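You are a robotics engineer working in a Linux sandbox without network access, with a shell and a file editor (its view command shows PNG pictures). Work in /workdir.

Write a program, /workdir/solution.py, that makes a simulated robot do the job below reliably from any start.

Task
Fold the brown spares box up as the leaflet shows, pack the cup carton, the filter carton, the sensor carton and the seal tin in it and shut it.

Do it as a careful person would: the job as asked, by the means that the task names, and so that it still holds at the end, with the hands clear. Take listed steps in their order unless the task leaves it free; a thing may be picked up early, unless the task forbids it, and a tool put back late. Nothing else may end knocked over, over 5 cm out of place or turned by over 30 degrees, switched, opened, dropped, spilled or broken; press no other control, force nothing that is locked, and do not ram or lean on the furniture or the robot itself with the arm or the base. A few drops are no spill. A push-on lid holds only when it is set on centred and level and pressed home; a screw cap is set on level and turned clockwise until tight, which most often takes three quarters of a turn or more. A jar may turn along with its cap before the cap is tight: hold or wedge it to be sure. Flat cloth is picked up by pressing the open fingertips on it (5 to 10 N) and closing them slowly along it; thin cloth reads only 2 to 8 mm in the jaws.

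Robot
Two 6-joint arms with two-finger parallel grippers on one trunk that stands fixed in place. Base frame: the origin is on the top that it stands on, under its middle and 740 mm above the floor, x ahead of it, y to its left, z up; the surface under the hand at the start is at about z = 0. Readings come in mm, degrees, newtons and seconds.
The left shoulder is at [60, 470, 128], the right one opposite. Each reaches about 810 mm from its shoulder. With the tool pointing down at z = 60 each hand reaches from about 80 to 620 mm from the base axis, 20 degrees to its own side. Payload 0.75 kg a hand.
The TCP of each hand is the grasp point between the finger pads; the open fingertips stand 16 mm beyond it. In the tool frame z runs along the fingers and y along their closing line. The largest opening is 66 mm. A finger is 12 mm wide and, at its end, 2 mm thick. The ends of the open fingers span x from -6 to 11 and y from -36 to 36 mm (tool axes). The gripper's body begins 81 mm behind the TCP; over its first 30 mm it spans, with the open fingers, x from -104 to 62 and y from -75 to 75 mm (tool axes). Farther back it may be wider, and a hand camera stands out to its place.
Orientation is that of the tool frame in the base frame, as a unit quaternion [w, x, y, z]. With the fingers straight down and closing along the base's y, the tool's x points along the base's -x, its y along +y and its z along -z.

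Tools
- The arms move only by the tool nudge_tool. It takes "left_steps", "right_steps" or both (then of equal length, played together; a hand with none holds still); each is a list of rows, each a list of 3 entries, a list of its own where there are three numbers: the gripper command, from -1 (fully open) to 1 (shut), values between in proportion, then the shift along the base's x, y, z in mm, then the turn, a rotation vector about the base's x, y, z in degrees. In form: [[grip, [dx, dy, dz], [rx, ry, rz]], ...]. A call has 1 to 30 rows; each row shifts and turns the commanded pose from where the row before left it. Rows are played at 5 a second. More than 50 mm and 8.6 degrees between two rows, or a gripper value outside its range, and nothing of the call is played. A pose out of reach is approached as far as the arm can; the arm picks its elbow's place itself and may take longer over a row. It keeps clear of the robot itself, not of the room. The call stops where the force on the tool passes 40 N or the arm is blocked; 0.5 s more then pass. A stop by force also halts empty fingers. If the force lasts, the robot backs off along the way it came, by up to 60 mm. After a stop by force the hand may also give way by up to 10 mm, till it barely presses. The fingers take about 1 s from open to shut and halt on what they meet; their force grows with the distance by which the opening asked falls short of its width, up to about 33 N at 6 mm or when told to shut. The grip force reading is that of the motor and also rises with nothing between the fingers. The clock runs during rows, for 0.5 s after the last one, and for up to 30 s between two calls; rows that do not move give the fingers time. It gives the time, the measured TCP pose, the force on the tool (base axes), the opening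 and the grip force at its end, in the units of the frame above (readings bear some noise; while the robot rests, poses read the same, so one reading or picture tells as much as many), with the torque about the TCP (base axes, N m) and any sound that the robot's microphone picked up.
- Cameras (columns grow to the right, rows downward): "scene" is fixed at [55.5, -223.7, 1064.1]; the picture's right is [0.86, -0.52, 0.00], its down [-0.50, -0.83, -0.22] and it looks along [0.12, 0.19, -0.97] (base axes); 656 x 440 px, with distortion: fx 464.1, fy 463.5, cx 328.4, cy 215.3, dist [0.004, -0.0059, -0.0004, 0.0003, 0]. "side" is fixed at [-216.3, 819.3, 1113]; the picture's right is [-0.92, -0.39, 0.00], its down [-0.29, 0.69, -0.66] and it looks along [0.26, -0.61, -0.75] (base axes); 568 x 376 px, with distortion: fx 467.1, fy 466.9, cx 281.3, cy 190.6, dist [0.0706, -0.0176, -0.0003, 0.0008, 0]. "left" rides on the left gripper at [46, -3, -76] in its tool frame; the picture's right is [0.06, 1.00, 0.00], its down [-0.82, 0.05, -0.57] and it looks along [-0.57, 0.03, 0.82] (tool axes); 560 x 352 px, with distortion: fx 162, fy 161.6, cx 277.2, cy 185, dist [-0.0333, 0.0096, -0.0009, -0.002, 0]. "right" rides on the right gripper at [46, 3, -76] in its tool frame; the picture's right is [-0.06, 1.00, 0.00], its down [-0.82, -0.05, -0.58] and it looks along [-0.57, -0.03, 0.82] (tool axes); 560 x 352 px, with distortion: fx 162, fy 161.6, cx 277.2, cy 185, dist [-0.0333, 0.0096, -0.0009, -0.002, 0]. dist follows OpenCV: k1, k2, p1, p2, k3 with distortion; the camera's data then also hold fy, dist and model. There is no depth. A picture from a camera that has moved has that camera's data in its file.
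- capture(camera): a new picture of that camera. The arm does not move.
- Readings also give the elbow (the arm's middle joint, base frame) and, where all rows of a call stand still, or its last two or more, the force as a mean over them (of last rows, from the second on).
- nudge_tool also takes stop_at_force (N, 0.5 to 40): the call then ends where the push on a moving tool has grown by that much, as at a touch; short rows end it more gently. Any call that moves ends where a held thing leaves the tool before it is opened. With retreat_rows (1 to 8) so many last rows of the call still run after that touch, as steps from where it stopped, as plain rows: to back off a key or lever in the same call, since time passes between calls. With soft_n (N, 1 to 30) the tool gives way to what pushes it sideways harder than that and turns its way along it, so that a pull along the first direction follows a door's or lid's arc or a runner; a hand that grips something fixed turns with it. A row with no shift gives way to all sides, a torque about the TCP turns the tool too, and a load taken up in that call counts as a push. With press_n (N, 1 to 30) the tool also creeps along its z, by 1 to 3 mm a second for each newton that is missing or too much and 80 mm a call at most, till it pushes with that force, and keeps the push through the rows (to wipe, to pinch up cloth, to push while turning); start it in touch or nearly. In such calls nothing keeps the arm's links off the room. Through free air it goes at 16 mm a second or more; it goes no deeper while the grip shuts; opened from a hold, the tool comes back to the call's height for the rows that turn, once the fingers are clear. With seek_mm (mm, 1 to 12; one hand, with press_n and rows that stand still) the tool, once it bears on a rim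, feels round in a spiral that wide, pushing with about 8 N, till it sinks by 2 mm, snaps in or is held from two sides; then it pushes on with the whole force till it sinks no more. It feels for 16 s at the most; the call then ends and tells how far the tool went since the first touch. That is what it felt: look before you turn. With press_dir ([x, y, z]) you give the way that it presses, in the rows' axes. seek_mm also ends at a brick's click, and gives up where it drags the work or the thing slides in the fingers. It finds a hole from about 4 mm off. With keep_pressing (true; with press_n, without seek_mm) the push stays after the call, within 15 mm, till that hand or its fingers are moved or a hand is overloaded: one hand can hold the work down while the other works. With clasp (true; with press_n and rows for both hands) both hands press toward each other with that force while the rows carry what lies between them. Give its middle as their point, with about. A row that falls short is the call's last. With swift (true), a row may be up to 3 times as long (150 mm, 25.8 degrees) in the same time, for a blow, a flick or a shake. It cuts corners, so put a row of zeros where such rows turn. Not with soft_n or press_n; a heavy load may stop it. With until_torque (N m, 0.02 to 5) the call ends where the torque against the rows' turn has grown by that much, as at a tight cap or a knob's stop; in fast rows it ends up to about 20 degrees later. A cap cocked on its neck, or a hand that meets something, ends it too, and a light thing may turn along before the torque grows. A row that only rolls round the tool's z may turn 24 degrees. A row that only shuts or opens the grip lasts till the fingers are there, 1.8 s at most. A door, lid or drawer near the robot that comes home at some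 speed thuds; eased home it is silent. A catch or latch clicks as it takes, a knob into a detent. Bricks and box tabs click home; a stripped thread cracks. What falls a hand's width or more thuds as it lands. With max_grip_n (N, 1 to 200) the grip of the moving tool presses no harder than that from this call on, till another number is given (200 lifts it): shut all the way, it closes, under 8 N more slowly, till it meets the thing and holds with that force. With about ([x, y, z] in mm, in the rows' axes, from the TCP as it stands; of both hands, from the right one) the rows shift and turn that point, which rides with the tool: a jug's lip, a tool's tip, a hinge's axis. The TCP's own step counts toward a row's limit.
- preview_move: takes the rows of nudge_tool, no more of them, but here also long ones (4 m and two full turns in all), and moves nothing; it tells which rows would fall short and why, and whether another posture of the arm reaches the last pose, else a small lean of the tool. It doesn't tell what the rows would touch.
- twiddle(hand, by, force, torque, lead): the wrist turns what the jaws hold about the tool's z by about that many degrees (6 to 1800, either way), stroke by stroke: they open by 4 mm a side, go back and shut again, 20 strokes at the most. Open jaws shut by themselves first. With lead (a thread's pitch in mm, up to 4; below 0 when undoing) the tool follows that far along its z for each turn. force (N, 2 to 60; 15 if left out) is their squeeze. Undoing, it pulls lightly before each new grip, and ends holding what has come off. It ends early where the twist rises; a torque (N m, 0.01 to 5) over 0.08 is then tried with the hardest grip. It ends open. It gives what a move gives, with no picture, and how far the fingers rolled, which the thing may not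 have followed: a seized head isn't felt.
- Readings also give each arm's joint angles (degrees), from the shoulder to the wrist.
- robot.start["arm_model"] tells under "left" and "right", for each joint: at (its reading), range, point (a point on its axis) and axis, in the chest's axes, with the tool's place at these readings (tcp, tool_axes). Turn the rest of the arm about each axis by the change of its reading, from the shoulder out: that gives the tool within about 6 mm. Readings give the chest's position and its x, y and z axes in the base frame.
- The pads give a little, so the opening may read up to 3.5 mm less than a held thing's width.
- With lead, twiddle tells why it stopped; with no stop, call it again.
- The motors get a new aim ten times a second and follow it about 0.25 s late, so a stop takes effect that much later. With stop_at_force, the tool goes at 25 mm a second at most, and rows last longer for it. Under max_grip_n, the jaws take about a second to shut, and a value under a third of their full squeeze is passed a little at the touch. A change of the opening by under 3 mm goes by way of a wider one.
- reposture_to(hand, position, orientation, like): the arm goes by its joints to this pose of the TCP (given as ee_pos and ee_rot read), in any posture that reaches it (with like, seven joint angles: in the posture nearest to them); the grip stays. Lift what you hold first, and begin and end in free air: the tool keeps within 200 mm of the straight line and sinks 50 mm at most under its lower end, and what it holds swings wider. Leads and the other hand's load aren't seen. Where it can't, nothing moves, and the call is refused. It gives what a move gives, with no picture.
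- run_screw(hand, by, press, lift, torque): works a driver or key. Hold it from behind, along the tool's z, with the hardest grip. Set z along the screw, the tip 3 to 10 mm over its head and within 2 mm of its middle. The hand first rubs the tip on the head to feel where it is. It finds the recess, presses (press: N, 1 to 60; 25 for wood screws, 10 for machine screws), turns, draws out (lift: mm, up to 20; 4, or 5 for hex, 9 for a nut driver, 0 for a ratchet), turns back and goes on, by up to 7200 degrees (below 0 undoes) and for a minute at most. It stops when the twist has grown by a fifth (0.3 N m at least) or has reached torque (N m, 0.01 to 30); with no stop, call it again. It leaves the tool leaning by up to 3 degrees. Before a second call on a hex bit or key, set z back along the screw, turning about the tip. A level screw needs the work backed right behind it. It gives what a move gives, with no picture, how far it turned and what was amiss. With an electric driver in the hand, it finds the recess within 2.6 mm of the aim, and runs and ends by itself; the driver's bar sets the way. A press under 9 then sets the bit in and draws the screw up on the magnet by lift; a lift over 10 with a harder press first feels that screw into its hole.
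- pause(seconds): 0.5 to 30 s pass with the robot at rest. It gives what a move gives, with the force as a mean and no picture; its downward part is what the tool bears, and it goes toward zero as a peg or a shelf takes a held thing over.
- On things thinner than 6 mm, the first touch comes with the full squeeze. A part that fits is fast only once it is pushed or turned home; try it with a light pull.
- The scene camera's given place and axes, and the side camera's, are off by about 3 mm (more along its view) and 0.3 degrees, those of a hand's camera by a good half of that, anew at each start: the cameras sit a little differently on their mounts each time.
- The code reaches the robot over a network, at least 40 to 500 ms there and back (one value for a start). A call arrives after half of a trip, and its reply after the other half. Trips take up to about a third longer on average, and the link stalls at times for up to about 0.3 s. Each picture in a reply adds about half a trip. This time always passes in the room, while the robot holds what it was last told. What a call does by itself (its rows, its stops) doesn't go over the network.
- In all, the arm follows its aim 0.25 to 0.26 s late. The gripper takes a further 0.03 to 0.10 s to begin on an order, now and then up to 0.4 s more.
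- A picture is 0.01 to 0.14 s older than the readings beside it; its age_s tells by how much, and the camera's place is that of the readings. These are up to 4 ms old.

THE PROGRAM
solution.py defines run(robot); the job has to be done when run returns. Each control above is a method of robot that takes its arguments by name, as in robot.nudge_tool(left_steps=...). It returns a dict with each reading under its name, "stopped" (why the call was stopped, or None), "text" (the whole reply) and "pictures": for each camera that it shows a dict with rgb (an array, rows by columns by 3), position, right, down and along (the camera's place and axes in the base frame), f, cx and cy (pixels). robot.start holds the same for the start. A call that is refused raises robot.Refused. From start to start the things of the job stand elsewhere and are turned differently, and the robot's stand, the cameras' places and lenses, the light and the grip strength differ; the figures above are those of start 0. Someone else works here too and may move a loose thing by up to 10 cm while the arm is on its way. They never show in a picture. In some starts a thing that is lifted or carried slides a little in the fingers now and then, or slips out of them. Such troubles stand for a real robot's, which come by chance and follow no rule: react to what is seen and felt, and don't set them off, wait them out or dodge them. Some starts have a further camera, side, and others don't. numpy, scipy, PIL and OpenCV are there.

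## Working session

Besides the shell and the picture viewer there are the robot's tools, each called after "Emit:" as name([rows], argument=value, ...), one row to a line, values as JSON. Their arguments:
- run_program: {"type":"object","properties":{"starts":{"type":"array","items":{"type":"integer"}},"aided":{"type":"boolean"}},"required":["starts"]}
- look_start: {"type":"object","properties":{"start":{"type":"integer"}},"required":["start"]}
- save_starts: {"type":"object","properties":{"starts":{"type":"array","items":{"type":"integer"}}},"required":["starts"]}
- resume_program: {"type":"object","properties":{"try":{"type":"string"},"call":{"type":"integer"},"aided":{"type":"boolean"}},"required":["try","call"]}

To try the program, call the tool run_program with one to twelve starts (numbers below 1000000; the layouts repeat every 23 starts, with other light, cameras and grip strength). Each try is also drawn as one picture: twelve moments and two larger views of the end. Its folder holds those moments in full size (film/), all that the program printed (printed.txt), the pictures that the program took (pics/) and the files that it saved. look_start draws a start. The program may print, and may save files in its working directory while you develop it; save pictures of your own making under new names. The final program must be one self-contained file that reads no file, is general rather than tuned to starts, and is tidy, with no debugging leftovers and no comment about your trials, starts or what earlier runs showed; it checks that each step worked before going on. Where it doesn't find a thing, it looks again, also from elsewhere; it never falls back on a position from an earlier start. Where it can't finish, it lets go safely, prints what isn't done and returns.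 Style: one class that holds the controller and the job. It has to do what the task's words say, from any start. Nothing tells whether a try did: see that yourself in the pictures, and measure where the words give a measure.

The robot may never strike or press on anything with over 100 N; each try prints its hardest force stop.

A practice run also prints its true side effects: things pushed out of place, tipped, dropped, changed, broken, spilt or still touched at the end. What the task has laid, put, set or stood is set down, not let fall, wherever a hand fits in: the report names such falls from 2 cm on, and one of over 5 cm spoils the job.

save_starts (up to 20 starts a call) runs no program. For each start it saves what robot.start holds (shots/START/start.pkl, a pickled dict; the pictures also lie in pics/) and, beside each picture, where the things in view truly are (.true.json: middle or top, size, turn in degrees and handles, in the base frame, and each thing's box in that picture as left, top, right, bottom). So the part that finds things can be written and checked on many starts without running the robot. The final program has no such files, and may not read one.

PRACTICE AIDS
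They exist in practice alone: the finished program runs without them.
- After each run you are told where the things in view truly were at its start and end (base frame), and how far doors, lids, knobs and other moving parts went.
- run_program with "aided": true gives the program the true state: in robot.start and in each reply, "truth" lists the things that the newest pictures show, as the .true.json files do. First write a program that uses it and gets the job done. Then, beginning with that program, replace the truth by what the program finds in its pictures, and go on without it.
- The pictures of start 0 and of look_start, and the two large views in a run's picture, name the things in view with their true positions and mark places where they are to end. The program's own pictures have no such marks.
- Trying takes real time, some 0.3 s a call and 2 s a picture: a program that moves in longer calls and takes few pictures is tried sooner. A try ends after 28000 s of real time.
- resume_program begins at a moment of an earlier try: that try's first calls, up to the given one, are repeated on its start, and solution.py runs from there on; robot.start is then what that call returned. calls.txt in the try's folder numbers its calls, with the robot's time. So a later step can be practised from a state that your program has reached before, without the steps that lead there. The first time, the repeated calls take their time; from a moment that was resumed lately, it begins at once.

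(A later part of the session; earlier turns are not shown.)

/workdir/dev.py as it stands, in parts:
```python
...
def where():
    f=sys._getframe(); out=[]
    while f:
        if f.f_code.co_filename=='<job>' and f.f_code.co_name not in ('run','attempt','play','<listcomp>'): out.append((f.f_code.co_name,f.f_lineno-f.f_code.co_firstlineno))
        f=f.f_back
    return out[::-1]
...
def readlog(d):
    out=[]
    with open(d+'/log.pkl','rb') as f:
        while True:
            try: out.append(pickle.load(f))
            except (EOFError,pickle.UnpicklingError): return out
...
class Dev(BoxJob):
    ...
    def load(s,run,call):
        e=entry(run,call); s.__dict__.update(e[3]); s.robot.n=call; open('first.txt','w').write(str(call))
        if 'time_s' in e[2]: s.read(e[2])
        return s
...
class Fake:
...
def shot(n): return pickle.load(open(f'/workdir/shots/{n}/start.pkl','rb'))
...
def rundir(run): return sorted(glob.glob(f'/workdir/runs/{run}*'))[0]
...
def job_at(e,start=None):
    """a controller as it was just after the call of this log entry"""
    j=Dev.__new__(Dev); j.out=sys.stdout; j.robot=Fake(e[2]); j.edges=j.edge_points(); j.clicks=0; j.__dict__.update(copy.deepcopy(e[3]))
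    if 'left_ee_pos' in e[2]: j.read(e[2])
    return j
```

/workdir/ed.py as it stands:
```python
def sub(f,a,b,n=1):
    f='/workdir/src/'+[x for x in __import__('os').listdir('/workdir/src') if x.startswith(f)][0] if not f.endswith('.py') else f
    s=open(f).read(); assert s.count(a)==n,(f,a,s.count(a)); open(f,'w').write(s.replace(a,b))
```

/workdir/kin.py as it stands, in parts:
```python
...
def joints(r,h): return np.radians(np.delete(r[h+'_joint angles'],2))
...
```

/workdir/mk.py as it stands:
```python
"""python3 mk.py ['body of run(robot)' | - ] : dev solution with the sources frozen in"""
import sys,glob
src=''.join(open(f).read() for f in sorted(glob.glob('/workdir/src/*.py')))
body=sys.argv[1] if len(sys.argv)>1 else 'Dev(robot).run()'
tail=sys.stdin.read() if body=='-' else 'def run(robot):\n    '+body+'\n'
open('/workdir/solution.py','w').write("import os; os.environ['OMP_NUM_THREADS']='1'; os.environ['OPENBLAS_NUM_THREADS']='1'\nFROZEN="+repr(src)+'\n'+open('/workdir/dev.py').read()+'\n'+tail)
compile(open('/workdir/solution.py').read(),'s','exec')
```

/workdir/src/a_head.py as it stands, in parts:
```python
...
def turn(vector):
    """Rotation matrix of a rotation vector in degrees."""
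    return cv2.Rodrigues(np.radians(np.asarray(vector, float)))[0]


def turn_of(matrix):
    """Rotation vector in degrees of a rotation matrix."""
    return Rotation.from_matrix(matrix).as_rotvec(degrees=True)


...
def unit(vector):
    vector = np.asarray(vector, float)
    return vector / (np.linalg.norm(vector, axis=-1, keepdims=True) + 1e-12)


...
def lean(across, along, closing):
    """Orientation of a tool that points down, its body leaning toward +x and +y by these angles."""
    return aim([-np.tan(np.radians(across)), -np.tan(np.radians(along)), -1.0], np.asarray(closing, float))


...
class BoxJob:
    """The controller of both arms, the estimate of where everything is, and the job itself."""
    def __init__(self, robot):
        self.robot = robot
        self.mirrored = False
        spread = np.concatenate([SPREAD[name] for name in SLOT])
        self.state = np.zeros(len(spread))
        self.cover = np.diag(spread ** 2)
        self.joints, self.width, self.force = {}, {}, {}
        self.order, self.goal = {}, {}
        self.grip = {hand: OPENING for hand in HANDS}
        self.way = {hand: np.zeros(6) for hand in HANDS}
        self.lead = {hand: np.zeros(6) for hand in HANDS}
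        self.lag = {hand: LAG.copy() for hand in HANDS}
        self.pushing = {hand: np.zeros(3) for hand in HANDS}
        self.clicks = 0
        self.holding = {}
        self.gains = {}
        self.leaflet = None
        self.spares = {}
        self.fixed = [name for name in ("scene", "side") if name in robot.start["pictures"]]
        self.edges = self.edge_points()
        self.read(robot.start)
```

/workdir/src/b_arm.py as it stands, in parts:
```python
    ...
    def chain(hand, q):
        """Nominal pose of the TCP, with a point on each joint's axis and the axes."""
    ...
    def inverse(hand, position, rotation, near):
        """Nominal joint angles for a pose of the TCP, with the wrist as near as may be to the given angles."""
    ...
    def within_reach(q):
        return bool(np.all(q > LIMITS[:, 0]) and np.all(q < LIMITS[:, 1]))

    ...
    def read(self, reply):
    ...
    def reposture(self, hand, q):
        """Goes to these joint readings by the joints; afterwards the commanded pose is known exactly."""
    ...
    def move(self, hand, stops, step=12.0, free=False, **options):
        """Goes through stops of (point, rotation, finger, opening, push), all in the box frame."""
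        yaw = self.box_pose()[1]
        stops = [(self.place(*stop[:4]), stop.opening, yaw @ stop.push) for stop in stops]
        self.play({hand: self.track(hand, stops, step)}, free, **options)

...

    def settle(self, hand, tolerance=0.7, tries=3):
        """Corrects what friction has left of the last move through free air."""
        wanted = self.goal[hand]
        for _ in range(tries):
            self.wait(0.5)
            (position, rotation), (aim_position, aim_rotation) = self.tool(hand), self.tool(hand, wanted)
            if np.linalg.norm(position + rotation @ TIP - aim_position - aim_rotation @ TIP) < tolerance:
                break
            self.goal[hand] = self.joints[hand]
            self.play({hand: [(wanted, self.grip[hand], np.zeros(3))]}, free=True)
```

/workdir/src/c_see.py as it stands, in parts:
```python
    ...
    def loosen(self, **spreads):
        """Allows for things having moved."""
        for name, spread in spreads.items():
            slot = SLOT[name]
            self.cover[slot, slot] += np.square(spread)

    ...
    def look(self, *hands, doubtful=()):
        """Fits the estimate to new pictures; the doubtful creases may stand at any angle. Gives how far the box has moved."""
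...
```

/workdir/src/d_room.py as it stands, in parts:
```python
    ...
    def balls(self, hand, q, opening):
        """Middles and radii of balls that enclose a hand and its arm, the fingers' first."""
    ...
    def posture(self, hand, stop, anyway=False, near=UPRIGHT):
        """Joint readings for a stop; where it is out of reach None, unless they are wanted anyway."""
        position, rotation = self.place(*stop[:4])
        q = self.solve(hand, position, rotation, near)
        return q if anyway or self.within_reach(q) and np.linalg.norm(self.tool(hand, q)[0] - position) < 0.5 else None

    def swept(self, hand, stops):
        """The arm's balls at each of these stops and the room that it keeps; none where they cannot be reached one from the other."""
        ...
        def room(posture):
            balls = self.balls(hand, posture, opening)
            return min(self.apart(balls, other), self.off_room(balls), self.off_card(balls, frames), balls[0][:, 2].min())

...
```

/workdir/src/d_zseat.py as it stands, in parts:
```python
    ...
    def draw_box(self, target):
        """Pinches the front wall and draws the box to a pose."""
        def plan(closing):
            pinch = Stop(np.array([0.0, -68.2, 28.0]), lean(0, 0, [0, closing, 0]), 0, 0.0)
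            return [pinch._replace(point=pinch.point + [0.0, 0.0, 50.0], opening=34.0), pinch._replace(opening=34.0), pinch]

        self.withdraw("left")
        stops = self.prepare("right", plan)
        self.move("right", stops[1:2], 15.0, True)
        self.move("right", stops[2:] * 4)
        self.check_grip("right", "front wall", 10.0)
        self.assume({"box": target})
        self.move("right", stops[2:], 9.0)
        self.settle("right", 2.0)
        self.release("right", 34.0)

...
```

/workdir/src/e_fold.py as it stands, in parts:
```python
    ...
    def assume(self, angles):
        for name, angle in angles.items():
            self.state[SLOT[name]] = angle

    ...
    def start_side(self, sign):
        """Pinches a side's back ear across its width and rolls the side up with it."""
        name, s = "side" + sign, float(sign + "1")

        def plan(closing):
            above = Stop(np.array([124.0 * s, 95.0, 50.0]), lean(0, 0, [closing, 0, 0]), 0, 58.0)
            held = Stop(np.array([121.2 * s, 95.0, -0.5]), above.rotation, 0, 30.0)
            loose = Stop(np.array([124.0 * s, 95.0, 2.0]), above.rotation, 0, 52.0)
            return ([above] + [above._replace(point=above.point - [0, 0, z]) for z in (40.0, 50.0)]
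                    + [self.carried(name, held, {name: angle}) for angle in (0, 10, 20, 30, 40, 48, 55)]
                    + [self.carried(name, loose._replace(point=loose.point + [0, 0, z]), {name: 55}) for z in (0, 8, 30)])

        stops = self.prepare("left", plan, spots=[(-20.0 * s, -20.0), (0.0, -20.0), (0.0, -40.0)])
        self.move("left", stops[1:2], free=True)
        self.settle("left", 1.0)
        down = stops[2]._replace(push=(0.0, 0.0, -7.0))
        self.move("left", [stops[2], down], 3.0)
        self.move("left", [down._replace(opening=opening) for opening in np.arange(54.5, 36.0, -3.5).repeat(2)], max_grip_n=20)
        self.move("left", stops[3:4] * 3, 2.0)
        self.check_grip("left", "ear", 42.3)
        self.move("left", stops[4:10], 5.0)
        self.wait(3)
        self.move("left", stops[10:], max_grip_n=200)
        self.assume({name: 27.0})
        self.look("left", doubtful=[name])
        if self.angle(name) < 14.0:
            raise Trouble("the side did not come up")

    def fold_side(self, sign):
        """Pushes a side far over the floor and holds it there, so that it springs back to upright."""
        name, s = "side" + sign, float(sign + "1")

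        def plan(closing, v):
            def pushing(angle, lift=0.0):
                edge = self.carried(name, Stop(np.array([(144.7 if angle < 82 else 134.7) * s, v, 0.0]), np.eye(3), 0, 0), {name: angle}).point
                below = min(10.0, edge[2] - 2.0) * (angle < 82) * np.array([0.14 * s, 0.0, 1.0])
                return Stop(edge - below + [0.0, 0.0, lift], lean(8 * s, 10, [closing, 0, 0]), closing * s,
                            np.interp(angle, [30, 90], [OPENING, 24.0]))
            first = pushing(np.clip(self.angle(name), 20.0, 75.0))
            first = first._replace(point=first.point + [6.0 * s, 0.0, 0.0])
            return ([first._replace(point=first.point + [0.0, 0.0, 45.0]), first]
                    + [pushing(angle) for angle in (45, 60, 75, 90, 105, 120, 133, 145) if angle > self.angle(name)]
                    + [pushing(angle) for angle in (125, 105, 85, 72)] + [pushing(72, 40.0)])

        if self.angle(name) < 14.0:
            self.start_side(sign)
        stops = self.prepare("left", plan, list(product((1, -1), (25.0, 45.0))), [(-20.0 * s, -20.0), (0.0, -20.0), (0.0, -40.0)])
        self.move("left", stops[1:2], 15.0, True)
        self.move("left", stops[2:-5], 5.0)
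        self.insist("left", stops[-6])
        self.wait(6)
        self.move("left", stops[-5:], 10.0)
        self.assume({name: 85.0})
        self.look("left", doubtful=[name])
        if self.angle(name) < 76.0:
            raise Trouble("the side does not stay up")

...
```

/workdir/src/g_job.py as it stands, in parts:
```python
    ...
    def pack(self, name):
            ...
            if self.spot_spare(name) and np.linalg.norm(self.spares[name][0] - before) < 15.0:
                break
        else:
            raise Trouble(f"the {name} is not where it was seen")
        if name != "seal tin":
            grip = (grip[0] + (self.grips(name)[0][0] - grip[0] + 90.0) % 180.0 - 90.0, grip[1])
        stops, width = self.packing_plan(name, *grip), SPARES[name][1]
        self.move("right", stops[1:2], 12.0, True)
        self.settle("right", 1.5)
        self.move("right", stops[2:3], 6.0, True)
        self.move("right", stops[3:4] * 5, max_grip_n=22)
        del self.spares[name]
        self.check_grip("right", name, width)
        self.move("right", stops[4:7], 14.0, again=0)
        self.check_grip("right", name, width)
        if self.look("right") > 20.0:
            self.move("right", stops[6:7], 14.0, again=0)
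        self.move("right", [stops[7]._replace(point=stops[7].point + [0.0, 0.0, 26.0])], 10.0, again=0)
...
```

```bash
cd /workdir; python3 - <<'EOF'
from ed import sub
s=open('src/b_arm.py').read(); i=s.index('\n    def settle('); open('src/b_arm.py','w').write(s[:i])
sub('d_zseat','''        self.settle("right", 2.0)\n''','')
sub('g_job','''        self.settle("right", 1.5)\n''','',2)
sub('e_fold','''        self.settle("left", 1.0)
        down = stops[2]._replace(push=(0.0, 0.0, -7.0))
        self.move("left", [stops[2], down], 3.0)
        self.move("left", [down._replace(opening=opening) for opening in np.arange(54.5, 36.0, -3.5).repeat(2)], max_grip_n=20)
        self.move("left", stops[3:4] * 3, 2.0)
''','''        down = stops[2]._replace(push=(0.0, 0.0, -3.0))
        self.move("left", [stops[2], down], 3.0)
        self.move("left", [down._replace(opening=opening) for opening in np.arange(54.5, 33.0, -3.5).repeat(2)], max_grip_n=25)
        down = stops[3]._replace(push=(0.0, 0.0, -7.0))
        self.move("left", [down._replace(opening=45.5)] * 5 + [down] * 4 + stops[3:4], 2.0)
''')
sub('e_fold','''            above = Stop(np.array([124.0 * s, 95.0, 50.0]), lean(0, 0, [closing, 0, 0]), 0, 58.0)''',
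'''            above = Stop(np.array([124.0 * s, 95.0, 50.0]), lean(s * self.chance.uniform(0.0, 1.5), 0, [closing, 0, 0]), 0, 58.0)''')
sub('a_head','''        self.clicks = 0\n''','''        self.clicks = 0\n        self.chance = np.random.default_rng(0)\n''')
sub('e_fold','''        self.assume({name: 85.0})
        self.look(''','''        self.assume({name: 85.0, "front ear" + sign: -8.0, "back ear" + sign: -8.0})
        self.loosen(**{f"{end} ear{sign}": [5.0] for end in ("front", "back")})
        self.look(''')
EOF
cat > tmp/probe.py <<'EOF'
def run(robot):
    j=BoxJob(robot); rng=np.random.default_rng(1); out=[]
    h='left'; q0=np.radians([20,-20,100,0,95,0.]); j.reposture(h,q0); p0,R0=j.chain(h,q0)[:2]
    while len(out)<700:
        r=rng.uniform(100,260); b=np.radians(rng.uniform(-115,20)); z=rng.uniform(20,110)
        R=turn([0,0,rng.uniform(0,360)]); ax=R@[1,0,0]
        R=turn(ax*rng.uniform(0,45))@turn([0,0,rng.uniform(0,360)])@turn([180,0,0])
        p=A([60+r*np.cos(b),470+r*np.sin(b),z]); q=j.inverse(h,p,R,UPRIGHT)
        if not j.within_reach(q) or q[2]<np.radians(135): continue
        rows=[]; pa,Ra=p0,R0; hi=j.inverse(h,p+[0,0,60]+50*unit(p-[60,470,z]),R,q)
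        for qq in [q0+(hi-q0)*s for s in (.2,.4,.6,.8,1)]+[q]:
            pb,Rb=j.chain(h,qq)[:2]; rows.append([1.,(pb-pa).tolist(),turn_of(Rb@Ra.T).tolist()]); pa,Ra=pb,Rb
        try: t=robot.preview_move(left_steps=rows)['text']
        except robot.Refused as e: t='REFUSED '+str(e)
        out.append((q,t))
    pickle.dump(out,open('probe.pkl','wb'))
EOF
python3 mk.py - < tmp/probe.py
```

```text
(no output)
```

Emit:
run_program(starts=[2], aided=true)

```text
start 2: the program ran to its end; ended at 282 s after 701 calls; force stops 0; side effects: none; picture: runs/036_start2/film.png
truly, at the start (base frame, mm): brown spares box middle [179.0, -135.0, 2.0], turned -145.0 degrees; cup carton middle [260.0, 365.0, 15.0], turned -74.0 degrees; brown spares box inside top [180.0, -136.0, 3.0], turned -145.0 degrees; filter carton middle [280.0, 280.0, 14.0], turned -83.0 degrees; sensor carton middle [177.0, 347.0, 14.0], turned -81.0 degrees; seal tin middle [194.0, 261.0, 14.0], turned -78.0 degrees; brown spares box lid flap middle [337.0, -357.0, 2.0], turned to 0.0 degrees (shut 90.0, open 0.0); brown spares box lid middle [287.0, -286.0, 2.0], turned to -0.0 degrees (shut 90.0, open 0.0); brown spares box right lid wing middle [199.0, -353.0, 2.0], turned to 0.0 degrees (shut 90.0, open 0.0); brown spares box left lid wing middle [379.0, -225.0, 2.0], turned to 0.0 degrees (shut 90.0, open 0.0); spares tray middle [227.0, 314.0, 6.0], turned -78.0 degrees; brown spares box back wall middle [235.0, -213.0, 2.0], turned to -0.0 degrees (shut 90.0, open 0.0); brown spares box right back ear middle [136.0, -282.0, 2.0], turned to 0.0 degrees (shut 90.0, open 0.0); brown spares box left back ear middle [333.0, -142.0, 2.0], turned to 0.0 degrees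 (shut 90.0, open 0.0)
truly, at the end (base frame, mm): brown spares box middle [179.0, -135.0, 2.0], turned -145.0 degrees; cup carton middle [260.0, 365.0, 15.0], turned -74.0 degrees; brown spares box inside top [180.0, -136.0, 3.0], turned -145.0 degrees; filter carton middle [280.0, 280.0, 14.0], turned -83.0 degrees; sensor carton middle [177.0, 347.0, 14.0], turned -81.0 degrees; seal tin middle [194.0, 261.0, 14.0], turned -78.0 degrees; brown spares box lid flap middle [337.0, -357.0, 2.0], turned to 0.0 degrees (shut 90.0, open 0.0); brown spares box lid middle [287.0, -286.0, 2.0], turned to -0.0 degrees (shut 90.0, open 0.0); spares tray middle [227.0, 314.0, 6.0], turned -78.0 degrees; brown spares box right lid wing middle [199.0, -353.0, 2.0], turned to 0.0 degrees (shut 90.0, open 0.0); brown spares box left lid wing middle [379.0, -225.0, 2.0], turned to 0.0 degrees (shut 90.0, open 0.0); brown spares box back wall middle [235.0, -213.0, 2.0], turned to -0.0 degrees (shut 90.0, open 0.0); brown spares box right back ear middle [136.0, -282.0, 2.0], turned to 0.0 degrees (shut 90.0, open 0.0); brown spares box left back ear middle [333.0, -142.0, 2.0], turned to 0.0 degrees (shut 90.0, open 0.0)
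truly, parts that move: brown spares box lid flap turns from 90 (shut) to 0 (open) degrees: 0 at the start, 0 to 0 on the way, 0 at the end; brown spares box lid turns from 90 (shut) to 0 (open) degrees: -0 at the start, -0 to -0 on the way, -0 at the end; brown spares box right lid wing turns from 90 (shut) to 0 (open) degrees: 0 at the start, 0 to 0 on the way, 0 at the end; brown spares box left lid wing turns from 90 (shut) to 0 (open) degrees: 0 at the start, 0 to 0 on the way, 0 at the end; brown spares box back wall turns from 90 (shut) to 0 (open) degrees: -0 at the start, -0 to -0 on the way, -0 at the end; brown spares box right back ear turns from 90 (shut) to 0 (open) degrees: 0 at the start, 0 to 0 on the way, 0 at the end; brown spares box left back ear turns from 90 (shut) to 0 (open) degrees: 0 at the start, 0 to 0 on the way, 0 at the end
```

```bash
cd /workdir; cat > tmp/t8.py <<'EOF'
import sys,re; sys.path.insert(0,'/workdir')
from dev import *
from collections import Counter
D=pickle.load(open('runs/036_start2/probe.pkl','rb'))
print(Counter(re.sub(r'[-\d.]+','#',t)[:150] for q,t in D).most_common(8))
EOF
python3 tmp/t8.py
```

```text
[('every row is in reach', 456), ("left hand would fall short: row # (row #: the arm would meet the robot's body; short by # mm and # degrees; no clear posture reaches the last pose fro", 239), ("left hand would fall short: row #, # (row #: the arm would meet the robot's body; short by # mm and # degrees; no clear posture reaches the last pose ", 2), ('left hand would fall short: row # (row #: joint # at its end (# is at the shoulder); short by # mm and # degrees; another posture of the arm reaches t', 1), ('left hand would fall short: row #, # (row #: joint # at its end (# is at the shoulder); short by # mm and # degrees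; no clear posture reaches the last', 1), ('left hand would fall short: row #, # (row #: joint # at its end (# is at the shoulder); short by # mm and # degrees; another posture of the arm reache', 1)]
```

```bash
cd /workdir; cat > tmp/t8.py <<'EOF'
import sys,re; sys.path.insert(0,'/workdir')
from dev import *
from scipy.optimize import differential_evolution
D=[d for d in pickle.load(open('runs/036_start2/probe.pkl','rb')) if 'its end' not in d[1]]
j=Dev(Fake(shot(2)),False)
y=A(['body' in t for q,t in D]); n=2*len(FINGER)+len(PALM)
B=[j.balls('left',q,0.0) for q,t in D]; P=A([b[0][:n+2] for b in B])-[60,470,0]; r=B[0][1][:n+2]
def boxd(x,P=P):
    lo=A([-200,-x[1],-50]); hi=A([x[0],200,x[2]]); 
    return (np.linalg.norm(P-np.clip(P,lo,hi),axis=2)-r).min(1)
def cyl(x,P=P): return (np.hypot(np.maximum(np.hypot(P[...,0]-x[2],P[...,1]-x[3])-x[0],0),np.maximum(P[...,2]-x[1],0))-r).min(1)
def loss(f,x):
    d=f(x)-x[-1]; return np.where(y,np.maximum(d+2,0),np.maximum(2-d,0)).mean()
for f,bd in ((boxd,[(20,160),(20,160),(20,220),(0,40)]),(cyl,[(20,160),(20,220),(-80,40),(-40,80),(0,40)])):
    o=differential_evolution(lambda x:loss(f,x),bd,seed=0,maxiter=60,popsize=12); d=f(o.x)-o.x[-1]
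    print(f.__name__,o.x,o.fun,'errors',((d<0)!=y).sum(),'worst missed',np.sort(d[y])[-8:],'worst false',np.sort(d[~y])[:8])
Q=np.degrees(A([q for q,t in D])); T=A([j.chain('left',q)[0] for q,t in D])-[60,470,0]
import matplotlib; matplotlib.use('Agg'); import matplotlib.pyplot as plt
W=A([j.chain('left',q)[0]-110*j.chain('left',q)[1][:,2] for q,t in D])-[60,470,0]
f,a=plt.subplots(1,3,figsize=(15,5)); a[0].scatter(W[:,0],W[:,1],c=y,s=9); a[1].scatter(np.hypot(W[:,0],W[:,1]),W[:,2],c=y,s=9); a[2].scatter(Q[:,2],Q[:,4],c=y,s=9); plt.savefig('tmp/p.png',dpi=70)
EOF
python3 tmp/t8.py
```

```text
boxd [73.6 75.5 58.  40. ] 1.191265711621303 errors 75 worst missed [15.7 16.4 17.6 20.2 22.9 24.6 27.7 28.9] worst false [-30.1 -20.7 -20.6 -19.1 -14.  -13.1 -11.4 -10.7]
cyl [131.5  85.6  -4.4   4.5   0. ] 0.6869598601511235 errors 61 worst missed [ 7.2  9.6  9.9 10.3 10.6 11.2 12.2 12.2] worst false [-15.3 -13.1 -12.9 -10.4 -10.   -9.   -9.   -8.6]Traceback (most recent call last):
  File "/workdir/tmp/t8.py", line 18, in <module>
    import matplotlib; matplotlib.use('Agg'); import matplotlib.pyplot as plt
    ^^^^^^^^^^^^^^^^^
ModuleNotFoundError: No module named 'matplotlib'
```

```bash
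cd /workdir; cat > tmp/t8.py <<'EOF'
import sys,re; sys.path.insert(0,'/workdir')
from dev import *
from scipy.optimize import differential_evolution
D=[d for d in pickle.load(open('runs/036_start2/probe.pkl','rb')) if 'its end' not in d[1]]
j=Dev(Fake(shot(2)),False)
y=A(['body' in t for q,t in D])
C=[j.chain('left',q) for q,t in D]; p=A([c[0] for c in C])-[60,470,0]; R=A([c[1] for c in C])
def pts(L): return p[:,None]+np.einsum('nij,kj->nki',R,A(L,float))
def cyl(x):
    P=pts([[0,0,0],[0,0,-50],[x[9],0,-100],[0,0,-150]])
    return (np.hypot(np.maximum(np.hypot(P[...,0]-x[2],P[...,1]-x[3])-x[0],0),np.maximum(P[...,2]-x[1],0))-x[4:8]).min(1)
def box(x):
    P=pts([[0,0,0],[0,0,-50],[x[9],0,-100],[0,0,-150]])
    return (np.linalg.norm(P-np.clip(P,[-200,-x[2]-100,-50],[x[0],200,x[1]]),axis=2)-x[4:8]).min(1)
n=2*len(FINGER)+len(PALM); B=[j.balls('left',q,66.0) for q,t in D]; PB=A([b[0][:n+2] for b in B])-[60,470,0]; r=B[0][1][:n+2]
def cyl2(x,P=PB): return (np.hypot(np.maximum(np.hypot(P[...,0]-x[2],P[...,1]-x[3])-x[0],0),np.maximum(P[...,2]-x[1],0))-r-x[4]).min(1)
def box2(x,P=PB): return (np.linalg.norm(P-np.clip(P,[-200,-x[2]-100,-50],[x[0],200,x[1]]),axis=2)-r-x[4]).min(1)
def loss(f,x):
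    d=f(x); return np.where(y,np.maximum(d+2,0),np.maximum(2-d,0)).mean()
bd=[(0,160),(0,220),(-80,40),(-40,80),(0,130),(0,130),(0,130),(0,130),(0,1),(-60,30)]
for f,b in ((cyl,bd),(box,bd),(cyl2,bd[:5]),(box2,bd[:5])):
    o=differential_evolution(lambda x:loss(f,x),b,seed=0,maxiter=100,popsize=10); d=f(o.x)
    print(f.__name__,o.x,round(o.fun,2),'errors',((d<0)!=y).sum(),'worst missed',np.sort(d[y])[-8:],'worst false',np.sort(d[~y])[:8])
EOF
python3 tmp/t8.py
```

```text
cyl [106.8  71.4   1.7  -0.2  33.1  43.   84.8  82.    0.6  -3.5] 0.84 errors 64 worst missed [12.8 13.  14.  14.8 14.9 15.3 16.5 16.8] worst false [-22.1 -18.2 -17.2 -16.1 -16.   -9.6  -9.1  -8.8]
box [ 40.7  68.8 -56.8  56.1  66.4 108.  130.  107.8   0.5  -3.4] 1.01 errors 62 worst missed [ 9.4 11.3 11.6 12.9 13.5 19.6 20.1 20.5] worst false [-27.7 -23.2 -23.  -21.3 -20.7 -17.2 -17.  -16.8]
cyl2 [99.3 67.1 -6.7  6.6 23.2] 0.24 errors 27 worst missed [ 1.3  1.7  1.9  2.2  3.2  4.2  4.4 14.6] worst false [-8.7 -8.3 -8.2 -7.  -4.9 -4.3 -4.  -3.5]
box2 [ 22.6  24.7 -80.   19.3  95.6] 0.44 errors 38 worst missed [4.4 4.8 6.1 7.  7.1 7.6 9.4 9.4] worst false [-22.5 -15.8 -13.5 -12.9 -10.9 -10.3  -9.4  -8.3]
```

```bash
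cd /workdir; python3 - <<'EOF'
from ed import sub
sub('b_arm','''    @staticmethod
    def within_reach(q):
        return bool(np.all(q > LIMITS[:, 0]) and np.all(q < LIMITS[:, 1]))''','''    @staticmethod
    def hand_balls(opening):
        return np.vstack([(FINGER + [0, opening / 2, 0, 0]) * [1, side, 1, 1] for side in (1, -1)] + [PALM])

    def within_reach(self, q):
        """Whether the joints can stand like this, with the open hand as far from the arm's foot as the robot keeps it."""
        if np.any(q < LIMITS[:, 0]) or np.any(q > LIMITS[:, 1]):
            return False
        (position, rotation), own = self.chain("left", q)[:2], self.hand_balls(OPENING)
        x, y, z = (position + own[:, :3] @ rotation.T - [53.0, 477.0, 67.0]).T
        return (np.hypot(np.maximum(np.hypot(x, y) - 99.0, 0.0), np.maximum(z, 0.0)) - own[:, 3]).min() > 30.0''')
sub('d_room','''        fingers = [(FINGER + [0, opening / 2, 0, 0]) * [1, side, 1, 1] for side in (1, -1)]
        own = np.vstack(fingers + [PALM])
''','''        own = self.hand_balls(opening)
''')
sub('d_room','''                least = min(least, room(posture))
''','''                least = min(least, room(posture) if posture[2] < 2.2 or self.within_reach(posture) or not ends_clear else -20.0)
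''')
sub('d_room','''        wanted, best = min(18.0, room(start) - 1.0, room(q) - 1.0), (-np.inf, None)
''','''        wanted, best = min(18.0, room(start) - 1.0, room(q) - 1.0), (-np.inf, None)
        ends_clear = self.within_reach(start) and self.within_reach(q)
''')
EOF
sed -n 55,79p mock.py; cat > tmp/t9.py <<'EOF'
import sys; sys.path.insert(0,'/workdir')
from dev import *
D=[d for d in pickle.load(open('runs/036_start2/probe.pkl','rb')) if 'its end' not in d[1]]
j=Dev(Fake(shot(2)),False); y=A(['body' in t for q,t in D]); w=A([j.within_reach(q) for q,t in D]); print((y&w).sum(),(~y&~w).sum(),np.degrees(min(q[2] for q,t in D if 'body' in t)))
EOF
python3 tmp/t9.py
```

```text
                P,n=hull_points(op); P=P[P[:,2]<-24]; p,R=s.tool(h,q); W=p+P@R.T
                g=panel_gaps(s,(W-o)@Y); g['table']=W[:,2]
                for name,d in g.items():
                    if d.min()<2 and d.min()<bad.get(name,(9,))[0]: bad[name]=(round(d.min()),P[d.argmin()].round().astype(int).tolist())
            if bad: s.log('CARD',h,bad,where()[:3])
        return super().play(tracks,free,again,**k)
    def why(s,b):
        i=int(np.argmin([s.off_room((np.repeat(b[0][k:k+1],12,0),np.repeat(b[1][k:k+1],12))) if k%34>9 else 999 for k in range(len(b[1]))])); return i%34,b[0][i].round().tolist(),b[1][i]
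    def choose(s,hand,plans,spots,shapes):
        try: return super().choose(hand,plans,spots,shapes)
        except Trouble:
            H=s.holds(OTHER[hand],spots,shapes) if spots else [(None,s.balls(OTHER[hand],s.joints[OTHER[hand]],s.width[OTHER[hand]]),99)]
            for i,plan in list(plans.items())[:8]:
                w=s.swept(hand,plan)
                if not w:
                    q=UPRIGHT; Q=[]
                    for st in plan: q=s.solve(hand,*s.place(*st[:4]),q); Q.append(np.degrees(q))
                    s.log('plan',i,'unreachable',np.min(Q,0).round(),np.max(Q,0).round())
                else:
                    b=tuple(map(np.concatenate,zip(*w))); s.log('plan',i,'room',[round(s.off_room(x)) for x in w],'why',s.why(b),'card',round(s.off_card(w[0],s.frames())),'apart',max([round(min(r,s.apart(b,hb))) for _,hb,r in H],default=None))
            raise
if __name__=='__main__':
    for n in sys.argv[1:]:
        d=f'/workdir/tmp/mock/{n}'; os.makedirs(d,exist_ok=True); os.chdir(d); open('out.txt','w')
        t0=time.time(); m=Mock(shot(int(n))); MockJob(m).run(); print(n,'calls',m.n,'time',round(m.t),'cpu',round(time.time()-t0),flush=True)
1 55 136.75284636347587
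```

```bash
cd /workdir; python3 - <<'EOF'
from ed import sub
sub('mock.py','w=s.swept(hand,plan)','w=s.swept(hand,plan)[0]')
EOF
python3 show.py 034_start20 160 191 | cut -c1-190; grep -n "\[1[5-9][0-9]\]" runs/034_start20/out.txt | cut -c1-160
```

```text
160 fold_front5 r [53.3 -150.1 9.3] err[3 0 2] F[-7 -16 6] w0.0 box[204 109 1 10] fe-=81
161 fold_front6 l [97.2 19.3 24.6] err[1 2 2] F[3 0 19] w2.4 box[202 103 1 0] front=19 rim=10 inner=9 back=0 s+=90
162 fold_front7 r [50.5 -120.4 55.7] err[1 2 0] F[-7 -11 0] w0.0 box[202 104 1 0] front=44 fe+=87
166 fold_front13 r [51.6 -110.6 70.2] err[2 1 1] F[-6 -12 -1] w0.0 box[202 104 1 0] front=58 rim=8 inner=7 fe-=83
167 fold_front13 r [50.1 -99.9 77.5] err[0 1 -1] F[-7 -12 -2] w19.8 box[202 104 1 0] front=74 rim=6 inner=5 fe+=89 fe-=86
168 fold_front13 r [50.1 -89.2 77.6] err[0 1 1] F[-7 -13 2] w49.9 box[202 104 0 0] front=89 fe-=89
169 fold_front13 r [50. -64.5 60.6] err[0 2 0] F[-4 -15 4] w63.9 box[202 104 0 0] front=91 rim=37 inner=13 s+=91 fe+=92 s-=81 fe-=95
170 fold_front13 r [49.3 -49.5 38.2] err[-1 1 -2] F[-5 -14 4] w56.9 box[202 104 0 0] rim=76 inner=11 fe+=90 s-=87 fe-=98
171 fold_front13 r [47.1 -50.6 24.7] err[-3 0 -5] F[-1 -1 0] w48.9 box[202 105 0 0] rim=97 inner=18 s-=90 fe-=90 STOP
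172 fold_front13 l [96. 14.5 24.6] err[0 3 2] F[-3 -1 -1] w1.8 r [46.5 -50.5 25.2] err[-3 1 -4] F[0 1 1] w48.8 box[202 105 0 0] STOP
173 fold_front13 l [96. 14.9 24.5] err[0 3 1] F[5 -4 14] w1.8 r [47.6 -49.6 24.9] err[-2 2 -5] F[0 -3 1] w48.2 box[202 105 0 0] front=89
174 fold_front13 r [48.8 -54. 32.1] err[-1 2 8] F[-8 -10 2] w46.1 box[202 107 0 0] front=87 rim=94 inner=21
175 fold_front13 r [49.7 -56.1 29.6] err[0 3 10] F[-8 -11 3] w37.3 box[202 106 0 0] rim=97 inner=31
176 fold_front13 r [52.6 -59. 30.] err[3 3 13] F[-9 -16 2] w27.7 box[202 105 1 0] front=88 inner=42
177 fold_front15.lock_front4 r [53.1 -63.1 31.6] err[0 2 13] F[7 22 1] w15.7 box[202 106 0 1] inner=62
178 fold_front15.lock_front6 r [54.3 -62.8 34.2] err[2 2 15] F[1 6 -1] w14.8 box[202 106 0 0] front=90 inner=60
179 fold_front15.lock_front10 r [54.7 -62.9 35.4] err[2 0 16] F[3 7 1] w14.0 box[202 107 0 0] rim=94 inner=65
180 fold_front15.lock_front10 r [55.1 -61.8 34.8] err[2 1 16] F[-11 -29 5] w14.4 box[202 108 0 0]
181 fold_front15.lock_front10 r [55.2 -61. 34.5] err[2 1 15] F[-11 -29 5] w14.7 box[202 108 0 0]
182 fold_front15.lock_front10 r [55. -62.1 37.] err[2 -1 18] F[2 4 -1] w13.1 box[203 108 0 0] rim=86 inner=76
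183 fold_front15.lock_front10 r [55.3 -61.4 36.2] err[3 1 17] F[-10 -25 6] w13.0 box[203 108 0 0] inner=77
184 fold_front15.lock_front10 r [55.3 -60.8 35.4] err[3 1 16] F[-10 -27 5] w13.6 box[203 109 0 0] rim=84
185 fold_front15.lock_front10 r [55.5 -61.8 37.7] err[3 -1 19] F[4 7 1] w12.8 box[203 109 0 0] rim=64 inner=99 s-=88
186 fold_front15.lock_front10 r [55.6 -61.7 36.3] err[3 0 17] F[-11 -27 7] w11.1 box[203 109 0 0] rim=73 inner=97 fe-=92
187 fold_front15.lock_front10 r [55.5 -61.3 35.5] err[3 0 16] F[-9 -28 6] w11.9 box[203 109 0 0]
188 fold_front15.lock_front10 r [55.5 -61.6 37.8] err[3 0 19] F[5 7 2] w11.8 box[203 109 0 0] rim=46 inner=122 fe-=90
189 fold_front15.lock_front10 r [55.7 -62.4 35.9] err[3 -1 17] F[-9 -27 6] w9.1 box[203 109 0 0] rim=66 inner=114
190 fold_front15.lock_front10 r [55.8 -62.6 35.5] err[3 0 17] F[-10 -26 6] w8.5 box[203 109 0 0] rim=76 inner=104
191 back_off6.release3 l [97.4 18.9 30.3] err[0 0 6] F[7 -7 -4] w18.0 box[201 110 1 0]
39:[150] choose right 12.0 (1,) None
40:[153]   look r [-2.   0.4 -0.2] moved 1 cpu 0.2 dbox [ 3.6 -1.   0.3] be+ 77/81
41:[153] choose left 20.0 (1,) None
42:[156]   look l [-0.3 -0.7  0.7] moved 0 cpu 0.2 dbox [ 3.4 -1.1  0.2] be+ 76/81
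43:[165]   look r [ 3.6 -7.1  0.4] moved 7 cpu 0.6 dbox [ 3.2 -0.9 -0.6] fe+ 78/87 be+ 76/81
44:[171] STOP stopped in row 5 (right hand): the held thing left the tool; the commanded pose is now the measured one [('fold_front', 13), ('move', 4)]
45:[172] STOP stopped in row 1 (right hand): the held thing left the tool; the commanded pose is now the measured one [('fold_front', 13), ('move', 4)]
46:[190] TROUBLE the tabs of the inner wall did not click
47:[193] TROUBLE the right hand cannot reach [ 68.  62.  11.   1. 115.  71.]
48:[194] TROUBLE the right hand cannot reach [ 68.  63.  11.   1. 115.  71.]
49:[195] TROUBLE the right hand cannot reach [ 67.  63.  11.   1. 115.  70.]
50:[197] END t 451 dbox [ 4.2 -9.9 -0.6] be+ 76/81
```

```bash
cd /workdir; python3 show.py 034_start10 180 206 | cut -c1-170; python3 show.py 034_start2 255 277 | cut -c1-170
```

```text
182 fold_front13 r [45.7 -113.4 70.3] err[-4 -2 1] F[-8 -13 -1] w0.0 box[209 92 3 0] front=57 rim=7 inner=6 s+=90 fe+=88 be+=80 fe-=83 be-=80
183 fold_front13 r [46.4 -103.3 78.5] err[-4 -2 0] F[-9 -13 -1] w19.3 box[209 92 3 0] front=72 fe-=86
184 fold_front13 r [49.7 -90.2 79.6] err[0 0 3] F[-7 -13 1] w50.2 box[209 92 3 0] front=88 fe+=90 fe-=89
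185 fold_front13 r [50.9 -65.7 64.6] err[1 1 4] F[-7 -15 4] w63.3 box[209 92 3 0] front=91 rim=33 inner=13 fe-=94
186 fold_front13 r [50.6 -50.8 45.1] err[1 0 5] F[-6 -16 5] w56.5 box[209 92 3 0] rim=66 s-=85 fe-=98
187 fold_front13 r [46.3 -51.4 30.1] err[-4 0 1] F[-4 -14 4] w48.5 box[209 92 3 0] rim=97 inner=11 s-=90 fe-=93
188 fold_front13 r [46.2 -58.7 22.3] err[-4 -3 -2] F[-6 -11 2] w46.4 box[209 92 3 0] inner=32 fe-=91
189 fold_front13 r [47.7 -64.2 15.] err[-2 -5 -5] F[-8 -14 -1] w37.2 box[209 92 3 0] inner=54
190 fold_front13 r [47.9 -63.5 16.3] err[-2 -2 -1] F[-10 -16 -1] w28.0 box[209 92 3 0] inner=60 fe-=90
191 fold_front15.lock_front4 r [46.6 -62.4 17.] err[-2 7 -2] F[11 26 -5] w21.7 box[207 93 2 0] front=89 rim=96 inner=64
192 fold_front15.lock_front6 r [46.3 -62.6 17.3] err[-2 7 -2] F[11 25 -4] w21.5 box[207 92 2 1]
193 fold_front15.lock_front10 r [46.8 -63.1 19.] err[-1 -1 0] F[6 12 -5] w19.1 box[208 94 2 1] rim=88 inner=74
194 fold_front15.lock_front10 r [47.3 -63.5 20.6] err[-1 0 2] F[-9 -24 0] w18.7 box[208 94 2 0]
195 fold_front15.lock_front10 r [52.4 -63.6 22.6] err[4 0 4] F[-10 -30 0] w17.5 box[211 94 4 0] rim=78 inner=90 s-=89
196 fold_front15.lock_front10 r [51.7 -64.4 24.4] err[4 -1 5] F[8 12 -2] w12.2 box[211 95 3 0] rim=70 inner=106
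197 fold_front15.lock_front10 r [49.4 -65.2 24.2] err[1 -1 5] F[-8 -21 3] w10.2 box[210 96 3 0]
198 fold_front15.lock_front10 r [49.3 -65.5 23.7] err[1 0 5] F[-8 -26 2] w11.1 box[210 96 3 0] front=90 inner=108
199 fold_front15.lock_front10 r [49. -63.9 25.] err[1 2 6] F[7 14 -3] w11.8 box[210 96 2 0] rim=67
200 fold_front15.lock_front10 r [48.2 -65.8 24.5] err[0 -2 5] F[-8 -23 4] w9.2 box[209 95 2 0] rim=70
201 fold_front15.lock_front10 r [48.6 -66.3 23.7] err[0 -1 5] F[-8 -25 5] w9.6 box[209 96 2 0] inner=110
202 fold_front15.lock_front10 r [48.4 -64.1 25.3] err[0 2 6] F[7 13 -1] w12.2 box[209 96 2 0] rim=66
203 fold_front15.lock_front10 r [47.7 -65.7 24.5] err[0 -2 5] F[-8 -23 4] w9.3 box[209 96 2 0] rim=70
204 fold_front15.lock_front10 r [48. -66.1 23.9] err[0 0 5] F[-10 -27 5] w9.5 box[209 96 2 0]
205 back_off6.release3 l [97.2 26.7 19.] err[1 3 2] F[9 -9 -4] w17.9 box[208 96 3 0]
206 back_off6.release4 l [99.9 48.4 66.8] err[3 -2 2] F[8 -9 -4] w17.9 box[208 96 3 0]
255 fold_front13 r [49.8 -113.5 71.] err[0 -2 2] F[2 -1 -9] w0.0 box[202 96 -3 0] front=58 rim=7 inner=6 fe-=83 be-=81 s+=90 fe+=88 be+=80
256 fold_front13 r [48.3 -104.5 75.] err[-2 -4 -3] F[-5 -13 -1] w19.9 box[202 96 -3 0] front=71 fe-=86
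257 fold_front13 r [47.3 -91.8 75.] err[-3 -2 -2] F[-3 -12 2] w49.8 box[202 96 -3 0] front=88 fe-=89 fe+=90
258 fold_front13 r [48.4 -66.3 58.8] err[-2 0 -2] F[-5 -15 4] w63.9 box[202 96 -3 0] front=91 rim=42 inner=12 s-=81 fe-=96 fe+=99
259 fold_front13 r [47.1 -51.9 37.6] err[-3 -1 -3] F[-2 -11 3] w54.9 box[202 97 -3 0] front=89 rim=83 s-=88 fe+=90
260 fold_front13 r [45.4 -51.7 26.] err[-5 -1 -4] F[-3 -10 4] w48.1 box[202 97 -3 0] front=90 rim=98 inner=20 s-=91 fe-=92
261 fold_front13 r [45.4 -60.6 16.2] err[-5 -5 -8] F[-4 -10 3] w45.0 box[202 97 -3 0] inner=43 fe-=90
262 fold_front13 r [47. -64. 13.1] err[-3 -5 -7] F[-5 -12 3] w36.2 box[202 96 -3 0] inner=58
263 fold_front13 r [47.3 -62.4 13.5] err[-3 -1 -3] F[-4 -11 2] w28.0 box[201 95 -3 0] inner=60
264 fold_front15.lock_front4 r [47. -63.7 14.3] err[0 5 -5] F[7 25 -1] w19.9 box[201 96 -3 1] front=89 rim=84 inner=81
265 fold_front15.lock_front6 r [46.9 -68.4 14.9] err[0 0 -4] F[5 18 -4] w8.6 box[201 97 -3 1] rim=71 inner=110
266 fold_front15.lock_front10 r [46.7 -66.6 16.3] err[-1 2 -3] F[7 21 -11] w14.1 box[201 96 -3 1] rim=66 inner=108
267 fold_front15.lock_front10 r [44.8 -70. 15.4] err[-3 -3 -4] F[-6 -21 3] w8.3 box[199 95 -3 0] rim=73
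268 fold_front15.lock_front10 r [44.6 -69.9 15.5] err[-3 0 -3] F[-6 -21 4] w8.3 box[199 95 -3 0] front=90 rim=76 inner=104
269 fold_front15.lock_front10 r [44.6 -66.8 17.7] err[-3 3 -1] F[4 20 -9] w17.3 box[199 95 -3 1] rim=71 inner=108
270 fold_front15.lock_front10 r [44.7 -69.8 16.9] err[-3 -3 -2] F[-7 -23 7] w8.9 box[198 95 -3 0] rim=83 inner=98 CLICK
271 fold_front15.lock_front13 r [44.9 -69.6 16.6] err[0 0 0] F[6 13 0] w9.5 box[198 95 -3 0]
272 fold_front16.release3 l [92.7 15.9 24.] err[-2 0 4] F[8 -6 -5] w29.4 box[196 100 -3 6] back=-2 be+=73
273 fold_front16.release4 l [95. 43.4 70.6] err[1 0 2] F[5 -6 -3] w29.4 box[196 100 -3 6]
274 fold_front17.withdraw2.travel34 l [68.5 100. 280.9] err[2 -7 0] F[1 0 -6] w29.4 box[196 101 -2 6]
275 fold_front18.release3 r [40.7 -62.4 17.6] err[-2 3 -2] F[-4 -16 -1] w24.1 box[196 100 -2 0] inner=96 back=-0
276 fold_front18.release4 r [42. -59.6 78.9] err[-1 5 4] F[1 1 -7] w24.1 box[196 100 -2 0]
```

```bash
cd /workdir; python3 - <<'EOF'
from dev import *
L=readlog(rundir('034_start20'))
for c in range(169,178):
    e=L[c]; j=job_at(e); h='right'; rows=e[1].get('right_steps')
    print(c,len(rows),'sum',np.sum([r[1] for r in rows],0),'order',j.chain(h,j.order[h])[0],'meas',j.chain(h,j.joints[h])[0],'dq',np.degrees(j.order[h]-j.joints[h]),'way',j.way[h])
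print(L[171][2]['text'][-700:]); print(L[172][1])
EOF
```

```text
169 5 sum [  0.4  24.5 -16.7] order [264.   32.1  82.3] meas [263.8  26.8  74.2] dq [ 0.3 -0.3 -0.6  0.5 -0.4 -0.5] way [ 1.  1. -1. -1. -1.  1.]
170 5 sum [ -3.9  13.7 -26.5] order [260.1  45.8  55.8] meas [263.1  42.   51.7] dq [ 0.4 -0.2 -0.2  0.5 -0.3 -0.3] way [ 1.  1. -1. -1.  1.  1.]
171 5 sum [ -2.9   0.8 -12.6] order [257.2  46.6  43.2] meas [257.9  43.3  38.8] dq [ 0.2 -0.4 -0.   0.2 -0.6 -0.3] way [ 1.  1. -1. -1.  1.  1.]
172 1 sum [-0.7  3.2  4.4] order [257.2  46.6  43.2] meas [257.4  43.4  39.3] dq [ 0.2 -0.3  0.  -0.  -0.7 -0.3] way [ 1.  1. -1. -1.  1.  1.]
173 1 sum [-0.2  3.1  3.9] order [257.2  46.6  43.2] meas [258.4  44.2  38.9] dq [ 0.1 -0.3 -0.1  0.3 -0.2 -0.2] way [ 1.  1. -1. -1.  1.  1.]
174 4 sum [ 2.9 -8.7 -8.7] order [260.1  37.9  34.5] meas [257.3  41.7  46.4] dq [-0.3  1.7 -0.9 -0.5  1.3  0.2] way [ 1.  1. -1. -1.  1.  1.]
175 3 sum [ 1.8 -2.8 -3.2] order [261.9  35.1  31.3] meas [256.8  41.4  43.9] dq [-0.6  1.6 -0.5 -0.6  1.1  0.3] way [ 1.  1. -1. -1.  1.  1.]
176 3 sum [-0.2  0.8  1.9] order [261.7  35.9  33.2] meas [258.9  39.9  44.2] dq [-0.2  1.4 -0.5 -0.6  0.8  0.8] way [ 1.  1. -1. -1.  1.  1.]
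177 4 sum [ 2.   0.6 25.9] order [263.7  36.5  59.1] meas [259.6  36.   46. ] dq [-0.3 -1.7  0.5 -0.1 -0.6  0.2] way [-1. -1.  1.  1. -1. -1.]
grip_width: 1.8
left_grasp_force: 27.5
left_joint angles: [46.6, 10.7, 0.0, 120.1, 36.7, 32.2, -72.8]
left_elbow: [138.2, 387.0, 414.6]
right_ee_pos: [257.9, 43.3, 38.8]
right_ee_rot: [-0.035, 0.051, 0.977, 0.202]
right_contact_force: [-1.0, -0.6, -0.3]
right_torque: [0.35, -0.28, -0.08]
right_grip_width: 48.9
right_grasp_force: 1.1
right_joint angles: [64.4, 32.1, 0.0, 83.4, 17.7, 45.6, 60.0]
right_elbow: [150.1, -284.0, 349.6]
right joints allow a turn about the tool's z of: [110.0, -230.0]
chest position: [0.1, -0.0, 128.0]
chest axes: [[1.0, 0.0, 0.0], [0.0, 1.0, 0.0], [0.0, 0.0, 1.0]]
stopped in row 5 (right hand): the held thing left the tool; the commanded pose is now the measured one
{'left_steps': [[1.0, [-8.34947174414458, 7.028530981706723, -17.189667329863255], [2.284065411343782, 1.9746862165025942, -0.2838401786293423]]], 'right_steps': [[-0.4534087353601848, [-0.7382417155230883, 3.2374555994812795, 4.389602261302969], [0.9295739050555094, -0.4548950637749249, 0.23796504712662797]]]}
```

```bash
cd /workdir; python3 - <<'EOF'
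from dev import *
L=readlog(rundir('034_start20'))
for c in (172,173,174,175):
    e=L[c]; print(c,[l for l in e[2]['text'].split('\n') if not l.startswith(('left_','right_','chest'))], e[2]['right_ee_pos'],e[2]['right_ee_rot'],e[2]['right_joint angles'],e[2]['right_contact_force'],e[2]['right_grasp_force'])
    print({k:[[round(r[0],2),np.round(r[1],1).tolist(),np.round(r[2],1).tolist()] for r in v] if 'steps' in k else v for k,v in e[1].items()})
EOF
```

```text
172 ['time_s: 395.3', "left joints allow a turn about the tool's z of: [100.0, -250.0]", "right joints allow a turn about the tool's z of: [110.0, -230.0]", 'stopped in row 1 (right hand): the held thing left the tool; the commanded pose is now the measured one'] [257.4, 43.4, 39.3] [-0.037, 0.052, 0.977, 0.203] [64.4, 32.1, 0.0, 83.3, 17.9, 45.7, 60.0] [0.1, 0.6, 1.3] 0.7
{'left_steps': [[1.0, [-8.3, 7.0, -17.2], [2.3, 2.0, -0.3]]], 'right_steps': [[-0.45, [-0.7, 3.2, 4.4], [0.9, -0.5, 0.2]]]}
173 ['time_s: 397.0', "left joints allow a turn about the tool's z of: [100.0, -240.0]", "right joints allow a turn about the tool's z of: [110.0, -230.0]"] [258.4, 44.2, 38.9] [-0.033, 0.049, 0.977, 0.205] [64.5, 32.1, 0.0, 83.5, 17.5, 45.2, 59.9] [-0.2, -2.8, 0.6] 5.3
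{'left_steps': [[1.0, [-8.2, 7.1, -17.2], [2.3, 2.0, -0.2]]], 'right_steps': [[-0.45, [-0.2, 3.1, 3.9], [0.9, -0.7, 0.3]]]}
174 ['time_s: 398.5', "right joints allow a turn about the tool's z of: [100.0, -240.0]"] [257.3, 41.7, 46.4] [-0.028, 0.046, 0.99, 0.134] [65.8, 34.8, 0.0, 74.9, 10.2, 57.5, 66.5] [-7.5, -10.0, 1.6] 1.9
{'right_steps': [[-0.43, [0.6, -2.2, -2.2], [-2.8, 0.1, 0.1]], [-0.41, [0.7, -2.2, -2.2], [-2.8, 0.1, 0.1]], [-0.39, [0.8, -2.2, -2.2], [-2.8, 0.1, 0.1]], [-0.37, [0.8, -2.2, -2.1], [-2.8, 0.1, 0.1]]]}
175 ['time_s: 399.9', "right joints allow a turn about the tool's z of: [100.0, -240.0]"] [256.8, 41.4, 43.9] [-0.028, 0.041, 0.997, 0.065] [66.9, 39.9, 0.0, 65.3, 6.0, 69.2, 69.7] [-8.1, -11.2, 2.6] 3.5
{'right_steps': [[-0.28, [0.6, -0.9, -1.1], [-2.7, 0.1, 0.1]], [-0.18, [0.6, -0.9, -1.1], [-2.7, 0.1, 0.1]], [-0.09, [0.6, -1.0, -1.1], [-2.7, 0.1, 0.1]]]}
```

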